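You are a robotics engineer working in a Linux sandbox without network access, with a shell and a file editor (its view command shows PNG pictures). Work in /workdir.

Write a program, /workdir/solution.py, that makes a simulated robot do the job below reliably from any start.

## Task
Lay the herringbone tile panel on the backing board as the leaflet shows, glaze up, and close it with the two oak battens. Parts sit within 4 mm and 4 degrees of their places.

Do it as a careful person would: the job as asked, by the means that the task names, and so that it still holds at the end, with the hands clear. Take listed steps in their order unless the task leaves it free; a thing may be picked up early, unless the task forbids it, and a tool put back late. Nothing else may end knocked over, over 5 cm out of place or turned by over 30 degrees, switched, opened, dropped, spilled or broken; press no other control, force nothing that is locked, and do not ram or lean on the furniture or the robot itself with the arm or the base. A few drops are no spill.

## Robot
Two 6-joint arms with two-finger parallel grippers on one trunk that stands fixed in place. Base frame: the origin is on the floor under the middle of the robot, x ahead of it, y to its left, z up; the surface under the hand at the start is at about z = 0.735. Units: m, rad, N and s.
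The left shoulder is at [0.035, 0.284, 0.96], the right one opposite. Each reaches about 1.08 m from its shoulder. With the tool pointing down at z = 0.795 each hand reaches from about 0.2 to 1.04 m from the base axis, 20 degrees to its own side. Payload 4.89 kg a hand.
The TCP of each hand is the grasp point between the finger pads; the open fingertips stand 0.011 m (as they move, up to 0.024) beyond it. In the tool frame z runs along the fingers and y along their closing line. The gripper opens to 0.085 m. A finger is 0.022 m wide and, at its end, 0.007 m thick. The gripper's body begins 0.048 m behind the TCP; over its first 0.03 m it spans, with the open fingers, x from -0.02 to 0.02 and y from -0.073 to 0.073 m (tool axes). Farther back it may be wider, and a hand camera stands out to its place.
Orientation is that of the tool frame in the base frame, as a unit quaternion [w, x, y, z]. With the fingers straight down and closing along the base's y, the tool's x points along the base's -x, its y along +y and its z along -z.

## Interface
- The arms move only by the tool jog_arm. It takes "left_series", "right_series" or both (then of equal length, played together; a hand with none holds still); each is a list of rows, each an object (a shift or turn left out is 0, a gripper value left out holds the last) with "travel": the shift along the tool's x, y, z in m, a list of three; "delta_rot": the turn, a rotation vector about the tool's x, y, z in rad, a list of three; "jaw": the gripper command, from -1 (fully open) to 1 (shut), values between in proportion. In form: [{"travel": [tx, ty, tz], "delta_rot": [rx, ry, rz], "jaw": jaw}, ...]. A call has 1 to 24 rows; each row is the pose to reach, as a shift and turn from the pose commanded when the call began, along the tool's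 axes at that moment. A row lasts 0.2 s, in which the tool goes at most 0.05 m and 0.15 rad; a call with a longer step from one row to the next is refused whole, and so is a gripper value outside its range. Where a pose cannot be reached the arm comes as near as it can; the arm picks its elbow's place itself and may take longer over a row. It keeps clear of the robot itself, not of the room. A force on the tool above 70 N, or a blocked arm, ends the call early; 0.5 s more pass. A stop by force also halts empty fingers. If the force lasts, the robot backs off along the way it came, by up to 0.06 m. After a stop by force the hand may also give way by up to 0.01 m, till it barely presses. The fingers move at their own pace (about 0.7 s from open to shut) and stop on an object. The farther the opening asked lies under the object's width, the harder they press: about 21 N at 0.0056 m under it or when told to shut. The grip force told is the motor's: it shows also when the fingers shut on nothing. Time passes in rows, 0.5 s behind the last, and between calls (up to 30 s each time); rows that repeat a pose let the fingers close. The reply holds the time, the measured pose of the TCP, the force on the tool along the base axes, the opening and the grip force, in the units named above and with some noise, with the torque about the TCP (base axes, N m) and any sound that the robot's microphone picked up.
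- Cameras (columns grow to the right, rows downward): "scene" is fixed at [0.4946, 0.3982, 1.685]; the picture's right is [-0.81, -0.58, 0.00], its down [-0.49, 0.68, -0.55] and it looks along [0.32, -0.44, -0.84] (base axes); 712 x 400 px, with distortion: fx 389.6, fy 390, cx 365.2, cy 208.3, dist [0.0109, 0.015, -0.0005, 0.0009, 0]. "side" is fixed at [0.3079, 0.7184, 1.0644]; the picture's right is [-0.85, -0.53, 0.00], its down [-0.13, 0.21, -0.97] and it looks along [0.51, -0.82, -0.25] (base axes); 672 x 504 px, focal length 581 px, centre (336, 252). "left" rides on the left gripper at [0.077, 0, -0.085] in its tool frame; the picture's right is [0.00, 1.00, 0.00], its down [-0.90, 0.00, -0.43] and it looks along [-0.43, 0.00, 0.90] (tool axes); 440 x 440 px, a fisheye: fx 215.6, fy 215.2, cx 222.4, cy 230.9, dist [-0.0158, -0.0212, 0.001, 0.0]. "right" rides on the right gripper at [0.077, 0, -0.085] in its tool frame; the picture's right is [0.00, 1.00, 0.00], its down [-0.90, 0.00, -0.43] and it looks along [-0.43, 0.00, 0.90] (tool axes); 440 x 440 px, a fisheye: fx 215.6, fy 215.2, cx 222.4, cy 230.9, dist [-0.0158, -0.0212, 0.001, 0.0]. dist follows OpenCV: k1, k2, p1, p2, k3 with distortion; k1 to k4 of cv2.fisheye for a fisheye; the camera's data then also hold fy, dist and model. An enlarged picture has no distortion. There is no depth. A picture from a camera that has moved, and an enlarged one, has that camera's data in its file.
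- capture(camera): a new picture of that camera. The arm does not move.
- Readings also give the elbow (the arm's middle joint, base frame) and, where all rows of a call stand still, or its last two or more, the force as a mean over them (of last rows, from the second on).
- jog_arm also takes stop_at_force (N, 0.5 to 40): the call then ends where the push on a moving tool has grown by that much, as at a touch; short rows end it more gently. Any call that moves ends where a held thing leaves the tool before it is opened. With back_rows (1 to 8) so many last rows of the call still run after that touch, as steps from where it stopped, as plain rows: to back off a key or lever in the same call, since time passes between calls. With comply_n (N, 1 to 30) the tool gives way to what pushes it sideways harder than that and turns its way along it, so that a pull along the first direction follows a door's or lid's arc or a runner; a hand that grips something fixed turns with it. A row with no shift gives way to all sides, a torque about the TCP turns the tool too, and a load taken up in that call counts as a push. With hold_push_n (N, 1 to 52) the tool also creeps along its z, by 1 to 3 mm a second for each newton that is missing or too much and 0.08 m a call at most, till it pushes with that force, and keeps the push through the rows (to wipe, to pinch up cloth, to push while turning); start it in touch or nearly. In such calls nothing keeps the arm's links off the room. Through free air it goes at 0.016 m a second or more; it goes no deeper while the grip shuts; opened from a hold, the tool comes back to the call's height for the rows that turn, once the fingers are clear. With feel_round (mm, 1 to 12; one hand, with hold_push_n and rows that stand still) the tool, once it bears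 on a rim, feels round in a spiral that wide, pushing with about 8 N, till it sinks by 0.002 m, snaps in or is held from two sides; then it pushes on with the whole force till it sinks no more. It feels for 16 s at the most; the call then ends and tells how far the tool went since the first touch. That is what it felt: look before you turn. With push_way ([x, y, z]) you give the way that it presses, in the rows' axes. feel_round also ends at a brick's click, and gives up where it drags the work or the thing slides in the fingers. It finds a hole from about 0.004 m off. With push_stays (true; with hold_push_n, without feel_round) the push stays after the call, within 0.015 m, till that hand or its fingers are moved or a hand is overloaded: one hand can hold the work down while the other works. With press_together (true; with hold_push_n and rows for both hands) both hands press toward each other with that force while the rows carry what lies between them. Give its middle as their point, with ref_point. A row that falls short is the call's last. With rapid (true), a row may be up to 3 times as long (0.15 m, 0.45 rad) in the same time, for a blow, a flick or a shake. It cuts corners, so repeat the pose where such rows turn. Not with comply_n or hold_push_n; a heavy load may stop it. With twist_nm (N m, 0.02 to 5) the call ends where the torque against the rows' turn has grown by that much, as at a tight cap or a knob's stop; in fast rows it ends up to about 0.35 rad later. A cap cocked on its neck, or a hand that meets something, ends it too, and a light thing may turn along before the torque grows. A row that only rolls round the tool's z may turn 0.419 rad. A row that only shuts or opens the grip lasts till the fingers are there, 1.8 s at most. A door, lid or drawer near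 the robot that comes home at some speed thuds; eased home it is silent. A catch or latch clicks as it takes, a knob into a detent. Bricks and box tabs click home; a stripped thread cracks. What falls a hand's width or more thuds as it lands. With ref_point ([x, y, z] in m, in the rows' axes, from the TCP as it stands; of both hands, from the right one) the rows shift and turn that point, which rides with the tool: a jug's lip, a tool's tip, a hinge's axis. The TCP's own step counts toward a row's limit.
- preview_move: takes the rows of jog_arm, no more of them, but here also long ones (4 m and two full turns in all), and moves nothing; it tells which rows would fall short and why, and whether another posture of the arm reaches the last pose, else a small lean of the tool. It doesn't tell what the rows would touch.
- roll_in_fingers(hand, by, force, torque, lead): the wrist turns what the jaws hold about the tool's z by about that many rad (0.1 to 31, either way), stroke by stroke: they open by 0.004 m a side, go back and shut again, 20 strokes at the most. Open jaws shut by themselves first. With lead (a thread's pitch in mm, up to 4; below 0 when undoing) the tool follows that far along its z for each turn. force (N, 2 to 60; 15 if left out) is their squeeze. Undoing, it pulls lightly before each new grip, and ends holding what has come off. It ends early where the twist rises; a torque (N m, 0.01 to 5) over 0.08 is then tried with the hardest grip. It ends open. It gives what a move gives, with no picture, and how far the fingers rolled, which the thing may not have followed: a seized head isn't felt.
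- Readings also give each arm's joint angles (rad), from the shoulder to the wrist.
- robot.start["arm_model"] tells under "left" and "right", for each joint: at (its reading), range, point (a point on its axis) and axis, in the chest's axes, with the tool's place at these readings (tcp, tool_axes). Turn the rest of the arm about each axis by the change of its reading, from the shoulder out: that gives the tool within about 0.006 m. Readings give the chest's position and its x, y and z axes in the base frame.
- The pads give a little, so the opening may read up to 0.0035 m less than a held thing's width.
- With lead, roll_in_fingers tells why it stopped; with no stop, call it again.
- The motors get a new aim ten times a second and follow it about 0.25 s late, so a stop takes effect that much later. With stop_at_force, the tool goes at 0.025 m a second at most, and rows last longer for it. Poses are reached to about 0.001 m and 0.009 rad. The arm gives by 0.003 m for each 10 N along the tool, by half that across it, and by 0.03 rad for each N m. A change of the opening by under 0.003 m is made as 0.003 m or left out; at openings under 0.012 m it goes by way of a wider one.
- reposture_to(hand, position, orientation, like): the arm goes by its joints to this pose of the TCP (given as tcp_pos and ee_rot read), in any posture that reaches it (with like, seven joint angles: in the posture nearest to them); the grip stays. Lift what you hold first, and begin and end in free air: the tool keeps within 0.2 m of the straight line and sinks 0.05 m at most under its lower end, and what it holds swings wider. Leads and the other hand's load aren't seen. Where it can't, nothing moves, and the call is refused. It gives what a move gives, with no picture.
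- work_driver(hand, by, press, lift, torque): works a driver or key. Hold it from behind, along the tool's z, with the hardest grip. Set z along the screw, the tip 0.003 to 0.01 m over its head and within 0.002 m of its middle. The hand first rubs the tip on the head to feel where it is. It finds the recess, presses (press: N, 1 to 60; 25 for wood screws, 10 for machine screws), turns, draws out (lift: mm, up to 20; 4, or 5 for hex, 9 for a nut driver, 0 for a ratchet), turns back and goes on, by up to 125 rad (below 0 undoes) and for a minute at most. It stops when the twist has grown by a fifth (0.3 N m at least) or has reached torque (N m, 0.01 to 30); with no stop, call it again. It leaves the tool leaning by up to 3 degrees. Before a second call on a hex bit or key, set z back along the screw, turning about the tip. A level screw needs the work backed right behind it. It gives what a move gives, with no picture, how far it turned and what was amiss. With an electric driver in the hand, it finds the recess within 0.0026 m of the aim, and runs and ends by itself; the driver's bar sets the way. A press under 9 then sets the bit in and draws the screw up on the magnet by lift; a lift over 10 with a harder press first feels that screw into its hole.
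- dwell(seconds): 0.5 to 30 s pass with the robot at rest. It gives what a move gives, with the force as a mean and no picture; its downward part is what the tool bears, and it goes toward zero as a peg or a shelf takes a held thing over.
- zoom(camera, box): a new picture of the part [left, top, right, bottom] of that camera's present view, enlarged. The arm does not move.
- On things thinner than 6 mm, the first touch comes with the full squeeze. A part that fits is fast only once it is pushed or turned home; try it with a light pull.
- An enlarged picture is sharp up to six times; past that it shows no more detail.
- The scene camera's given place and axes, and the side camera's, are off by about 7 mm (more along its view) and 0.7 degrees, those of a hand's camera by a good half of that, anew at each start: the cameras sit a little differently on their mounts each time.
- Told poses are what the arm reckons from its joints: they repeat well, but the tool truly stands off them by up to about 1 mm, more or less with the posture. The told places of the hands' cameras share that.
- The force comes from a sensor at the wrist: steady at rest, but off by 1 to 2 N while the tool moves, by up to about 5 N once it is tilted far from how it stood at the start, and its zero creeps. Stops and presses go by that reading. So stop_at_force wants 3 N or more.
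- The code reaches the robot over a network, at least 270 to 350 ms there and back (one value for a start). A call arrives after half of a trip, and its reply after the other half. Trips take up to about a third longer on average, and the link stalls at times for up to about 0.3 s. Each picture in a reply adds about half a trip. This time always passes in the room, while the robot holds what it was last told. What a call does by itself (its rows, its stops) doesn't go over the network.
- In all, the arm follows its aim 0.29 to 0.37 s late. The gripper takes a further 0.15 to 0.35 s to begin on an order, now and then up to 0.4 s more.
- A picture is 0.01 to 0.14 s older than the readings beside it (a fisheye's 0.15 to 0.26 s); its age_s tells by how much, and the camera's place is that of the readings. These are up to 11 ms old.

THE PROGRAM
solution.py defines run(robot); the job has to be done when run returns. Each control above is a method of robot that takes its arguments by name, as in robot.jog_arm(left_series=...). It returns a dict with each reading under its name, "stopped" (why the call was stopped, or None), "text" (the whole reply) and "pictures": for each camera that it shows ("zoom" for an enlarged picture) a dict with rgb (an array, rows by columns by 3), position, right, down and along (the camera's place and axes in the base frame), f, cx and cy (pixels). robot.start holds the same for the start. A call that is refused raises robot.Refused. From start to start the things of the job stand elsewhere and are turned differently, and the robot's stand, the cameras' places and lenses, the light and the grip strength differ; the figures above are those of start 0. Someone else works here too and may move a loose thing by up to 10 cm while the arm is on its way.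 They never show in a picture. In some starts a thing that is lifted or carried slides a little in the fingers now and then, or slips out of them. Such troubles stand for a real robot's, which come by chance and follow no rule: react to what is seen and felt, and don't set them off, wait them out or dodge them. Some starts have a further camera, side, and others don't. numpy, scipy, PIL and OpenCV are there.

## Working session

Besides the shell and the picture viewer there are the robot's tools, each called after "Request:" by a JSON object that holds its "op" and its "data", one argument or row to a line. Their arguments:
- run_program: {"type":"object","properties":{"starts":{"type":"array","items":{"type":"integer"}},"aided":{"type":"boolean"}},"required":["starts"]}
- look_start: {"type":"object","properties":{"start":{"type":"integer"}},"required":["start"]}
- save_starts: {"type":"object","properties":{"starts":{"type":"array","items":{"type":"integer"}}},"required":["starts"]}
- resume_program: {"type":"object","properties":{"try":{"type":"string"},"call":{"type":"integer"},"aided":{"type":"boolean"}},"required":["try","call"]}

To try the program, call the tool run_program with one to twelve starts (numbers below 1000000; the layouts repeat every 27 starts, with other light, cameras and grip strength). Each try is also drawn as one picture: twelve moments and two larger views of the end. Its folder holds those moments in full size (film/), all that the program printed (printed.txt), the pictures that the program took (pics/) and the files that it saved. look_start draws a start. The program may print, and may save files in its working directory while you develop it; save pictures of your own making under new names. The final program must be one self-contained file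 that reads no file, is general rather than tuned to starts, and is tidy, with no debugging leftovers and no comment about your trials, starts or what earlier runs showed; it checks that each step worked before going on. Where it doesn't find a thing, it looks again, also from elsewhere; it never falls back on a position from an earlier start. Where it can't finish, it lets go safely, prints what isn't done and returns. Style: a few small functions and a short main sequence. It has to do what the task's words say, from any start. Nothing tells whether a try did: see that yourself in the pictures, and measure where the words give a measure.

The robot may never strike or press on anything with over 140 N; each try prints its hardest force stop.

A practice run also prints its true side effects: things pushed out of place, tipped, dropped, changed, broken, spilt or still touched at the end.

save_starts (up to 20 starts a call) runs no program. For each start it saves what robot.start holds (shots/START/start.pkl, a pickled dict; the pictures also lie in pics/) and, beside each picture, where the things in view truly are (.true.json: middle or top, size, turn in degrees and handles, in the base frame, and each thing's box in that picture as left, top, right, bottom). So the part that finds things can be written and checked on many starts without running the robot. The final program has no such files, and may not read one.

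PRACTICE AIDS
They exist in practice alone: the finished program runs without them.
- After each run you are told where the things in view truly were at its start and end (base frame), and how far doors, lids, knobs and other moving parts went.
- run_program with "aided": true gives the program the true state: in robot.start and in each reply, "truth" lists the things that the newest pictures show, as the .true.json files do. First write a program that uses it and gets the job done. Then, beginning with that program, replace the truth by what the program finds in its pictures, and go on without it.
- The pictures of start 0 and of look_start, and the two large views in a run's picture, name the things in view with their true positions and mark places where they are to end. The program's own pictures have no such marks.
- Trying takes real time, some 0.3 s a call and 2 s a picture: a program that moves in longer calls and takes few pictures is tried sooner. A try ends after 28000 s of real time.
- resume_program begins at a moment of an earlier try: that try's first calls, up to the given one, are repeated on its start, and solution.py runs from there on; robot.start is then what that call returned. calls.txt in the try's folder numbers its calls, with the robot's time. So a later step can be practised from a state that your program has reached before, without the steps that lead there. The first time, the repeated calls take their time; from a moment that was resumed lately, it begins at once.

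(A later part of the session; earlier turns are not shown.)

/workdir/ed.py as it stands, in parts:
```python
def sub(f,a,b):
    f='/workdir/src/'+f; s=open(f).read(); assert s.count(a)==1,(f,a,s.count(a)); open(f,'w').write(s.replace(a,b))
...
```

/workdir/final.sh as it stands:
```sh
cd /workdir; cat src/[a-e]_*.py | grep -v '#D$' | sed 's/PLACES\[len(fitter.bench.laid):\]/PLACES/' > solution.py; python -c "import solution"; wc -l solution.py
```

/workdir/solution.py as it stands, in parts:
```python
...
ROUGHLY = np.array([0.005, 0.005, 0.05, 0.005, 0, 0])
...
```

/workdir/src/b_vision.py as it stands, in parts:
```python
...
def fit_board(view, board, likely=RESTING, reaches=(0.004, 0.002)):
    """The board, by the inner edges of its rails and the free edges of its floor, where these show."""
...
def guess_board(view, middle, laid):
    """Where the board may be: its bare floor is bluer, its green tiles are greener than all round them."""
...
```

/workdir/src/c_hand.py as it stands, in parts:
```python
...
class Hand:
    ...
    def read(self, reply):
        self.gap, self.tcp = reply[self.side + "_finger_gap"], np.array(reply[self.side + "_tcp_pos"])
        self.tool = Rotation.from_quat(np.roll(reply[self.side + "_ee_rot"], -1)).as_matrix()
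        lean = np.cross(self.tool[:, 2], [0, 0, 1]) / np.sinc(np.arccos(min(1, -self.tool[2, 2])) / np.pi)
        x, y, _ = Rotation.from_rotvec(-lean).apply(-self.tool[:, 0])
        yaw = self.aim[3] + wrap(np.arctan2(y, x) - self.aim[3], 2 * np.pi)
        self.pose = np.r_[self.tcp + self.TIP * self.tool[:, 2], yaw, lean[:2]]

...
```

```bash
cd /workdir; sed -n 820,1215p solution.py
```

```text
            bench.board = board
            return

    def survey(self, hand, shift):
        """Pictures of the hand's side of the table, each with the point that it looks at."""
        self.use(hand)
        views = []
        for ahead, beside, back, yaw in SURVEY:
            spot = self.bench.board[:2] + [ahead + shift / 2, hand.sign * (beside + shift)]
            views.append((hand.look_at(spot, back, -hand.sign * yaw), spot))
        return views

    def calibrate(self, hand):
        """Survey a hand's side, and true up its camera's colours by the board, its mounting by the parts."""
        floor, views = Part("board", self.bench.board, FLOOR - THICK), []
        hand.lane = floor.box[0] + 0.03
        for shift in SHIFTS:
            views += self.survey(hand, shift)
            hand.grey = np.median(views[0][0].face(floor, 0.04)[0], 0)
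            for likely in ROUGHLY, LYING:
                sightings = [(view, part) for view, spot in views for part in
                             confirm(view, guess_parts(view, spot, 0.22, TABLE), hand.grey, likely)]
                hand.mount, scatter = find_mount(sightings, hand.mount)
                for view, _ in views:
                    view.remount(hand.mount)
            if len(scatter) > 12 and np.median(scatter) < 0.0008:
                break
        return views

    def take_stock(self):
        """Find the board and the parts."""
        self.bench = bench = Bench(self.find_bare_board(AHEAD, lambda support: both_ways(support) > 0.55))
        views = [(hand, *pair) for hand in self.hands for pair in self.calibrate(hand)]
        bench.board = self.find_bare_board(bench.board, lambda support: support[1:].min() > 0.35)
        for hand, view, spot in views:
            bench.notice(view, hand.grey, spot, 0.22)
        if not bench.loose:
            raise Stuck("no parts were found")
        bench.mark_ground()

    def search(self, kind, shift):
        """Look over the board and the table until a part of this kind is seen."""
        for hand in sorted(self.hands, key=lambda hand: hand is not self.hand):
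            for view, spot in self.survey(hand, shift):
                self.bench.notice(view, hand.grey, spot, 0.22)
            if any(part.kind == kind for part in self.bench.loose):
                return

    def find_again(self, hand, part, yaw=None):
        """Look at a part from close by, and return it as it lies now."""
        bearing, close = hand.bearing(part.box), 0.11 if part.colour == "oak" else 0.08
        for back, facing in (close, yaw), (0.14, bearing), (0.12, bearing + 0.9):
            view = self.use(hand).look_at(part.box[:2], back + part.base - TABLE, facing)
            for new in self.bench.notice(view, hand.grey, part.box[:2], 0.13):
                turned = abs(wrap(new.box[2] - part.box[2], part.period))
                if new.kind == part.kind and apart(new.box, part.box) < 0.01 and turned < 0.2:
                    return new
        self.bench.forget(part)
        raise Mishap("the part is not where it was")

    def measure(self, hand, part, place):
        """The box of a tile near its place, in the board's frame."""
        bench = self.bench
        starts = list(product((0, 0.006, -0.006), (0, 0.005, -0.005), (0, 0.08, -0.08)))
        for back, yaw in (0.11, 0), (0.15, 0.7), (0.15, -0.7):
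            view = hand.look_at(part.box[:2], back, hand.bearing(part.box) + yaw)
            board, board_support = fit_board(view, bench.board, RESTING, (0.005, 0.002))
            seen, support = track(view, part, hand.grey, starts)
            local = to_local(board, seen.box)
            outer = (NORMALS @ turn(local[2]).T).sum(1) < 0
            if both_ways(board_support) > 0.45 and support[outer].min() > 0.55:
                bench.board, part.box = board, seen.box
                local[2] = place.box[2] + wrap(local[2] - place.box[2], place.period)
                return local
        bench.forget(part)
        raise Mishap("the tile or the board is not where it should be")

    def inspect(self):
        """Look the closed panel over; what does not show in its place does not count as laid."""
        bench, hand, shown = self.bench, self.hand, []
        for shift, yaw in (0, 0), (0.07, 0.5), (-0.07, -0.5):
            view = hand.look_at(bench.board[:2] + [0, shift], 0.14, yaw)
            shown += [place for place in bench.laid
                      if place.colour in colours_of(view, replace(place, box=bench.where(place)), hand.grey)]
            if all(place in shown for place in PLACES):
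                return
        bench.laid = shown
        raise Stuck("the panel does not look like the leaflet")

    def in_hand(self, hand, view):
        """The held tile as a picture shows it, in the hand's frame, or None."""
        part = hand.as_gripped()
        seen, support = fit(view, part, HELD, (0.01, 0.004, 0.002), outline(part)[1:])
        local = replace(seen, box=to_local(part.box, seen.box), base=seen.base - hand.pose[2])
        return local if support[1] > 0.5 else None

    # handling

    def grip(self, hand, part, hold):
        """Grip a part by its sides, with the fingertips `hold` above its underside."""
        part = self.find_again(hand, part, self.bench.grasp(part)[0])
        yaw, room = self.bench.grasp(part)
        if room < 0.0035:
            raise Mishap("there is no room for the fingers")
        above = hand.stance(part.box, max(TRAVEL, part.top + 0.015), hand.yaw_near(yaw))
        hand.travel(above, part.box[4] + np.clip(room - 0.003, 0.005, 0.016))
        z = part.base + (hold if part.flat else SHALLOW)
        hand.lower(z, z + 0.003)
        hand.hold = hand.pose[2] - part.base
        if hand.hold > SHALLOW + (0.002 if part.flat else 0.006):
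            raise Mishap("the fingers met something")
        hand.grip(0)
        self.bench.forget(part)
        if abs(hand.gap - part.box[4] + 0.001) > 0.003:
            hand.let_go()
            raise Mishap("the fingers did not get the part")
        hand.held = part

    def line_up(self, hand, goal):
        """Bring the held part over a goal by sight. Returns how far it hangs below the fingertips."""
        hand.bring(goal.box)
        if hand.held.colour == "oak":
            return hand.hold + 0.004
        view = hand.look()
        held, box = self.in_hand(hand, view), goal.box
        if held is None and goal.base == TABLE:
            return hand.hold + 0.008
        if held is None:
            raise Mishap("the part has shifted in the fingers")
        if goal.base == FLOOR:
            box = to_world(fit_board(view, self.bench.board)[0], to_local(self.bench.board, box))
        hand.bring(box, held.box[0])
        return abs(held.tilt[0]) * held.box[3] / 2 - held.base

    def release(self, hand, goal):
        hand.let_go()
        self.bench.loose.append(goal)
        hand.rise()

    def put(self, hand, goal, from_above=False):
        """Set the held part down, or, where fingers have no room, let it go with them above the panel."""
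        for _ in range(3):
            hand.lift()
            down = goal.base + self.line_up(hand, goal)
            if hand.lower(*((PANEL + 0.001, PANEL + 0.004) if from_above else (down - 0.005, down + 0.007))):
                return self.release(hand, goal)
        self.bench.shun(goal)
        raise Mishap("the part does not go down")

    def carry(self, hand, part, goal, from_above=False):
        self.grip(hand, part, SHALLOW if from_above else DEEP)
        self.put(hand, goal, from_above)

    def spot_nearby(self, hand, margin=0.0):
        """A free spot for the held part, with a margin on both of its sides."""
        wide = replace(hand.held, box=hand.held.box + [0, 0, 0, 0, 2 * margin])
        spot = self.bench.free_spot(wide, [hand], lambda spots: -apart(spots, hand.pose))
        if spot is None:
            raise Stuck("there is no room to put a part down")
        return replace(spot, box=np.r_[spot.box[:3], hand.held.box[3:]])

    def roll_over(self, hand):
        """Tip the held batten over one edge, so that it drops onto its next side."""
        spot = self.spot_nearby(hand, 0.1)
        hand.lift()
        hand.bring(spot.box)
        ahead = turn(spot.box[2])[:, 1]
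        ahead *= np.sign(ahead @ (spot.box[:2] - hand.base))
        hand.travel(np.r_[hand.aim[:4], 0.95 * ahead[1], -0.95 * ahead[0]])
        if not hand.lower(TABLE + 0.008, TABLE + 0.02):
            self.bench.shun(spot)
            raise Mishap("the batten does not go down")
        hand.let_go()
        hand.move(hand.aim - np.r_[0.06 * hand.tool[:, 2], 0, 0, 0], step=0.005)
        self.bench.notice(hand.look_at(spot.box[:2], 0.13, hand.aim[3]), hand.grey, spot.box[:2], 0.13)

    def slide(self, hand, part, goal):
        """Press the shut fingers on a part and take it along to a goal."""
        lean = max(hand.least_lean(box, part.top) for box in (part.box, goal))
        twist = np.clip(wrap(goal[2] - part.box[2], part.period), -0.3, 0.3)
        start = hand.stance(part.box, part.top, lean=lean)
        if lean:
            start[:3] += 0.011 * np.r_[np.cos(lean) * turn(start[3])[:, 0], np.sin(lean)]
        hand.travel(start + [0, 0, 0.018, 0, 0, 0], 0)
        if not hand.lower(start[2] - 0.008, start[2] + 0.006) or hand.pose[2] < start[2] - 0.006:
            self.bench.forget(part)
            raise Mishap("the fingers did not find the part's top")
        hand.to_height(hand.aim[2] - 0.0025)
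        wanted = goal[:2] + turn(twist) @ (hand.pose[:2] - part.box[:2])
        end = hand.aim[:4] + np.r_[wanted - hand.pose[:2], 0, twist]
        hand.move(np.r_[end, turn(twist) @ hand.aim[4:]], step=0.005, feel=15)
        part.box = np.r_[goal[:2] + hand.pose[:2] - wanted, part.box[2] + twist, part.box[3:]]
        hand.to_height(start[2] + 0.03)

    def drag(self, hand, part):
        """Slide a part that is out of reach or hemmed in to where it can be gripped."""
        part = self.find_again(hand, part)
        goal = self.bench.drag_goal(hand, part)
        if goal is not None:
            self.slide(hand, part, goal)
            self.bench.notice(hand.look_at(part.box[:2], 0.1), hand.grey, part.box[:2], 0.13)

    def nudge(self, hand, box, place, axis, inward, part=None):
        """Push a tile toward one rail with the fingers' narrow sides, which also squares it."""
        bench, z = self.bench, FLOOR + 0.008
        face = place.box[:2].copy()
        face[axis] = corners(place.box)[:, axis].min()
        lean = hand.least_lean(to_world(bench.board, face), z)
        spot = bench.push_spot(box, axis, min(0.065, 0.008 / max(lean, 0.01)), part)
        if spot is None:
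            return False
        start, way = to_world(bench.board, spot), np.r_[turn(bench.board[2])[:, axis], np.zeros(4)]
        stroke = face[axis] + inward - spot[axis] - spot[3] / 2
        yaw = hand.bearing(start) + wrap(start[2] - hand.bearing(start), np.pi)
        hand.travel(hand.stance(start, TRAVEL, yaw, lean), spot[4] - 0.014)
        if not hand.lower(z, z + 0.003):
            return False
        hand.move(hand.aim + stroke * way, step=0.001, feel=5 + 0.4 * len(bench.laid))
        hand.move(hand.aim - 0.003 * way)
        return True

    def slide_home(self, part, place):
        """Bring a tile into its place and a little toward the rails, which leaves room for what follows."""
        bench, home = self.bench, self.bench.where(place)
        for attempt in range(7):
            hand = self.use(self.hand if self.hand.reaches(home, lean=0.3) else self.nearest_hand(home))
            box = self.measure(hand, part, place)
            sticks_out = (corners(place.box) - corners(box)).max(0) - 0.0005 - 0.00015 * attempt
            near = apart(box, place.box) < 0.0034 + 0.0001 * attempt and abs(box[2] - place.box[2]) < 0.04
            if near and sticks_out.max() < 0:
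                return bench.settle(part, place)
            axis, inward = sticks_out.argmax(), 0.0015 + 0.0002 * attempt
            if attempt and 0 < sticks_out[axis] < 0.012 and self.nudge(hand, box, place, axis, inward, part):
                box[[axis, 2]] = place.box[[axis, 2]]
                part.box = to_world(bench.board, box)
            else:
                self.slide(hand, part, bench.where(place, -0.003 if sticks_out[axis] > 0.025 else 0.002))
        raise Mishap("the tile does not slide home")

    def find_pegs(self, hand, place):
        """Lower the batten that was just gripped at spots round its place until it goes onto its pegs."""
        along = to_local(hand.as_gripped().box, hand.held.box)[0]
        shifts = grid(*[np.arange(-2, 3) * 0.0015] * 2).reshape(-1, 2)
        clear_of_rails = place.box - [JOINT / 2, JOINT, 0, 0, 0]
        hand.lift()
        for shift in shifts[np.argsort(np.hypot(*shifts.T))][:21]:
            hand.bring(to_world(self.bench.board, clear_of_rails + np.r_[shift, 0, 0, 0]), along)
            if hand.lower(PANEL + 0.001, PANEL + hand.hold - 0.0046, 8):
                return True
            hand.lift()
        return False

    def sweep(self, hand, spot):
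        """Move a batten's raised end to and fro between the open fingers, so that it drops onto its peg."""
        hand.travel(hand.stance(spot, TRAVEL + 0.008, hand.aim[3]), RAIL + 0.01)
        if hand.lower(PANEL + 0.003, PANEL + 0.005):
            middle, across = hand.aim, np.r_[turn(hand.aim[3])[:, 1], np.zeros(4)]
            for way in 1, -1, 1, 0:
                hand.move(middle + way * 0.0085 * across, step=0.001, feel=8)

    def press_home(self, hand, batten):
        """Press on a batten beside each of its pegs until it lies level with the tiles."""
        spots = 0.75 * batten.holes() + 0.25 * batten.box[:2]
        for force in 4, 4, 12, 25:
            heights = []
            for spot in spots:
                hand.rise(TRAVEL + 0.005)
                hand.travel(hand.stance(spot, TRAVEL + 0.005, hand.aim[3]), 0)
                hand.lower(PANEL - 0.006, PANEL + 0.002, force)
                heights.append(hand.pose[2] - PANEL)
            if np.abs(heights).max() < 0.002:
                return
            if max(heights) > 0.008:
                self.sweep(hand, spots[np.argmax(heights)])
        self.bench.forget(batten)
        raise Mishap("the batten does not sit on its pegs")

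    def peg_on(self, hand, part, place):
        """Fit a batten. If it won't go on, the tiles along it are pushed in."""
        bench = self.bench
        self.check_board()
        self.grip(hand, part, SHALLOW)
        if not shows_hole(hand.view, hand.held):
            return self.roll_over(hand)
        if not shows_hole(hand.look(), hand.held):
            hand.let_go()
            raise Mishap("the batten moved before it was gripped")
        if not self.find_pegs(hand, place):
            self.put(hand, self.spot_nearby(hand))
            for tile in TILE_PLACES:
                if clearance(tile.box, place.box) < 0.002:
                    axis = int(place is BATTEN_PLACES[0])
                    self.nudge(hand, tile.box - np.r_[0.004 * NORMALS[axis], 0, 0, 0], tile, axis, 0.0015)
            raise Mishap("the batten does not go onto its pegs")
        batten = Part("oak", bench.where(place))
        self.release(hand, batten)
        self.press_home(hand, batten)
        bench.settle(batten, place)

    # deciding

    def next_move(self, part, place):
        """The step that brings a part nearer to its place, with its cost, or None."""
        bench, home = self.bench, self.bench.where(place)
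        if bench.lies_beside(part, place):
            return -1, partial(self.slide_home, part, place)
        cost = 0.1 * part.box[0] - 5 * (part.base > TABLE)
        pickers = [hand for hand in self.hands if hand.reaches(part.box) and bench.grasp(part)[1] > 0.005]
        if not pickers:
            hand = self.nearest_hand(part.box)
            can_drag = bench.drag_goal(hand, part) is not None
            return (cost + 1.5, partial(self.drag, hand, part)) if can_drag else None
        for hand in pickers if part.flat else []:
            if part.colour == "oak" and hand.reaches(home, TRAVEL + 0.017):
                return cost, partial(self.peg_on, hand, part, place)
            if part.colour != "oak" and (goal := bench.landing(hand, part, place)):
                last = place is TILE_PLACES[-1]
                return cost + apart(goal.box, home), partial(self.carry, hand, part, goal, from_above=last)
        takers = self.hands if part.flat else pickers[:1]
        spot = bench.free_spot(part, takers, lambda spots: -apart(spots, part.box))
        return spot and (cost + 1, partial(self.carry, pickers[0], part, spot))

    def make_room(self, wanted):
        """Move the part that lies nearest to a hemmed-in one out of its way."""
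        bench = self.bench
        before = boxes(0.95 * wanted.box[:2] + 0.05 * self.nearest_hand(wanted.box).base)
        others = [part for part in bench.loose if part is not wanted]
        for part in sorted(others, key=lambda part: clearance(before, part.box)):
            hand = self.nearest_hand(part.box)
            if hand.reaches(part.box) and bench.grasp(part)[1] > 0.005:
                spot = bench.free_spot(part, [hand], lambda spots: np.minimum(apart(spots, wanted.box), 0.4))
                if spot and apart(spot.box, part.box) > 0.05:
                    return self.carry(hand, part, spot)
            elif bench.drag_goal(hand, part) is not None:
                return self.drag(hand, part)
        raise Stuck("no way was found to fetch a part")

    def recover(self):
        """After a mishap, put down what is held and look again at the board and at where it happened."""
        hand, bench, spot = self.hand, self.bench, self.hand.pose[:2]
        if hand.held:
            self.put(hand, self.spot_nearby(hand))
        hand.rise(TRAVEL + 0.02)
        if clearance(boxes(spot), bench.board) < 0.1:
            self.check_board()
        for yaw in 0, 1.2, -1.2:
            view = self.use(hand).look_at(spot, 0.15, hand.bearing(spot) + yaw)
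            bench.notice(view, hand.grey, spot, 0.16)
            if not bench.missing():
                break

    def lay(self, place):
        """Work on one place until its part sits in it."""
        bench, shifts, upset = self.bench, list(SHIFTS), False
        for _ in range(30):
            try:
                if upset:
                    self.recover()
                upset, parts = False, [part for part in bench.loose if part.kind == place.kind]
                moves = [move for part in parts if (move := self.next_move(part, place))]
                if moves:
                    min(moves, key=lambda move: move[0])[1]()
                elif parts:
                    self.make_room(min(parts, key=lambda part: part.box[0]))
                elif shifts:
                    self.search(place.kind, shifts.pop(0))
                else:
                    raise Stuck("a part was not found")
            except Mishap as mishap:
                upset = True
            if place in bench.laid:
                return
        raise Stuck("a part could not be brought to its place")

    def stand_back(self):
        """Set down whatever is still held and take both hands clear."""
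        hand = self.hand
        if hand.held:
            hand.held = None
            hand.lower(TABLE + DEEP, PANEL + THICK)
            hand.let_go()
        with suppress(Mishap):
            hand.park()


def run(robot):
    fitter = Fitter(robot)
    try:
        fitter.take_stock()
        for place in PLACES:
            fitter.lay(place)
        fitter.inspect()
    except (Stuck, Mishap, robot.Refused) as reason:
        left = [place for place in PLACES if not fitter.bench or place not in fitter.bench.laid]
        print(f"Not done, as {reason}. Still to lay:", ", ".join("%s %d cm" % place.kind for place in left))
    fitter.stand_back()
```

```bash
cd /workdir; grep -n "mishap" src/*.py; grep -n '#D$' src/[a-e]_*.py | head -50; python -m pyflakes solution.py 2>&1 | head
```

```text
src/e_job.py:402:        """After a mishap, put down what is held and look again at the board and at where it happened."""
src/e_job.py:433:            except Mishap as mishap:
src/e_job.py:434:                log('MISHAP', mishap)  #D
src/b_vision.py:247:    log('find_board', board[:3] * 1000, support)  #D
src/c_hand.py:70:            trace(self, leg[-1], gap, feel, reply)  #D
src/c_hand.py:140:        record(self, picture)  #D
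src/d_bench.py:72:                log('FALLEN', part.kind, part.box[:3] * 1000, '%.4f' % part.base, np.array(part.tilt) * 1000)  #D
src/e_job.py:42:            log('same_board', board[:3] * 1000, support)  #D
src/e_job.py:70:                log('calibrated', hand.side, len(scatter), hand.mount * 1000, np.percentile(scatter, [50, 90]) * 1000 if len(scatter) else '')  #D
src/e_job.py:87:        log('STOCK', bench.board[:3] * 1000, bench.missing(), len(bench.loose))  #D
src/e_job.py:88:        DEV['stock'] = (bench.board.copy(), [(p.colour, p.box.copy()) for p in bench.loose])  #D
src/e_job.py:92:        log('SEARCH', kind, shift)  #D
src/e_job.py:107:                    log('found', new.kind, (new.box - part.box)[:2] * 1000, back)  #D
src/e_job.py:122:            log('board', board[:3] * 1000, board_support, 'part moved', (seen.box - part.box)[:3] * 1000, support, colours_of(view, seen, hand.grey))  #D
src/e_job.py:126:                log('OFF', place.kind, (local - place.box)[:3] * 1000, true_off(part, place))  #D
src/e_job.py:138:            log('INSPECT', [PLACES.index(p) for p in PLACES if p not in shown])  #D
src/e_job.py:148:        log('held', to_local(part.box, seen.box)[:3] * 1000, 'rise %.1f pitch %.3f' % ((seen.base - part.base) * 1000, seen.tilt[0]), support)  #D
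src/e_job.py:206:        log('CARRY', hand.side, part.kind, part.box[:3] * 1000, '->', goal.box[:3] * 1000, goal.base)  #D
src/e_job.py:221:        log('ROLL', spot.box[:3] * 1000)  #D
src/e_job.py:254:        log('DRAG', hand.side, part.kind, part.box[:3] * 1000)  #D
src/e_job.py:268:        log('NUDGE', hand.side, axis, None if spot is None else spot * 1000, lean)  #D
src/e_job.py:330:            log('PRESSED', np.array(heights) * 1000)  #D
src/e_job.py:341:        log('PEG', hand.side, part.kind, part.box[:3] * 1000)  #D
src/e_job.py:343:        log('board', bench.board[:3] * 1000)  #D
src/e_job.py:388:        log('ROOM', wanted.kind, wanted.box[:3] * 1000)  #D
src/e_job.py:418:        log('PLACE', PLACES.index(place), place.kind); snapshot(self, place)  #D
src/e_job.py:434:                log('MISHAP', mishap)  #D
python3.13: No module named pyflakes
```

```bash
cd /workdir; python - <<'E'
from ed import sub
sub('e_job.py', """                log('MISHAP', mishap)  #D
""", """                log('MISHAP', mishap)  #D
                print(f"Looking again, as {mishap}.")
""")
E
sed -n 243,270p src/b_vision.py; head -5 src/c_hand.py
```

```text
def find_board(view, middle, laid):
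    """The board, wherever it lies near a point, and the share of each edge that shows."""
    board, support = fit_board(view, guess_board(view, middle, laid), ROUGHLY, (0.009, 0.005, 0.003))
    log('find_board', board[:3] * 1000, support)  #D
    return board, support


def find_mount(sightings, mount):
    """The camera's mounting with which parts that were seen from several sides coincide, and how nearly."""
    spots = np.reshape([part.box for _, part in sightings], (-1, 5))
    same = (apart(spots[:, None], spots) < 0.03) & (spots[:, None, 3] == spots[:, 3])
    rays = [view.axes @ (part.frame()[0] - view.eye) for view, part in sightings]

    def scatter(mount):
        for view in {view for view, _ in sightings}:
            view.remount(mount)
        ways = [ray @ view.axes for ray, (view, _) in zip(rays, sightings)]
        xy = np.reshape([view.eye[:2] + way[:2] * (TABLE + THICK - view.eye[2]) / way[2]
                         for way, (view, _) in zip(ways, sightings)], (-1, 2))
        return (xy - same @ xy / same.sum(1, keepdims=True))[same.sum(1) > 1]

    mount = least_squares(lambda mount: np.r_[scatter(mount).ravel(), mount * np.repeat([0.05, 0.03], 3)],
                          mount, loss="soft_l1", f_scale=0.0005, x_scale="jac").x
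    return mount, np.hypot(*scatter(mount).T)

# ---------------------------------------------------------------- the arms

class Hand:
    """One arm. A pose is the fingertips' position, the yaw, and a lean about x and y."""
```

```bash
cd /workdir; python - <<'E'
from ed import sub
sub('b_vision.py', """    board, support = fit_board(view, guess_board(view, middle, laid), ROUGHLY, (0.009, 0.005, 0.003))
    log('find_board', board[:3] * 1000, support)  #D
    return board, support
""", """    return fit_board(view, guess_board(view, middle, laid), ROUGHLY, (0.009, 0.005, 0.003))
""")
s=open('src/c_hand.py').read()
open('src/c_hand.py','w').write('\n'+s)
E
sh final.sh; grep -n -B3 -A2 '^# -----' solution.py | head -60
python - <<'E'
import ast,collections
src=open('/workdir/solution.py').read()
t=ast.parse(src)
defs=set();uses=collections.Counter()
for n in ast.walk(t):
    if isinstance(n,(ast.FunctionDef,ast.ClassDef)): defs.add(n.name)
    if isinstance(n,ast.Name):
        if isinstance(n.ctx,ast.Store): defs.add(n.id)
        else: uses[n.id]+=1
    if isinstance(n,ast.Attribute):
        if isinstance(n.ctx,ast.Store): defs.add(n.attr)
        else: uses[n.attr]+=1
    if isinstance(n,ast.arg): defs.add(n.arg)
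print([d for d in defs if not uses[d]])
print(max(map(len,src.splitlines())))
E
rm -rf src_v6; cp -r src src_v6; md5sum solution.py
```

```text
1216 solution.py
106-        return Part(self.colour, box, self.base + by[3], tuple(self.tilt + by[4:]))
107-
108-
109:# ---------------------------------------------------------------- geometry
110-
111-def turn(angle):
--
184-PEGS = [boxes(hole, 0, PEG, PEG) for place in BATTEN_PLACES for hole in place.holes()]
185-
186-
187:# ---------------------------------------------------------------- vision
188-
189-class View:
--
450-    return mount, np.hypot(*scatter(mount).T)
451-
452-
453:# ---------------------------------------------------------------- the arms
454-
455-class Hand:
--
603-            self.travel(pose)
604-
605-
606:# ---------------------------------------------------------------- what lies where, and what can go where
607-
608-class Bench:
--
773-        return spots.reshape(-1, 5)[cost.argmin()] if good.any() else None
774-
775-
776:# ---------------------------------------------------------------- the work
777-
778-class Fitter:
['_', '__init__', 'run']
110
fe812dd00393f6aa8ea92553b1cc7418  solution.py
```

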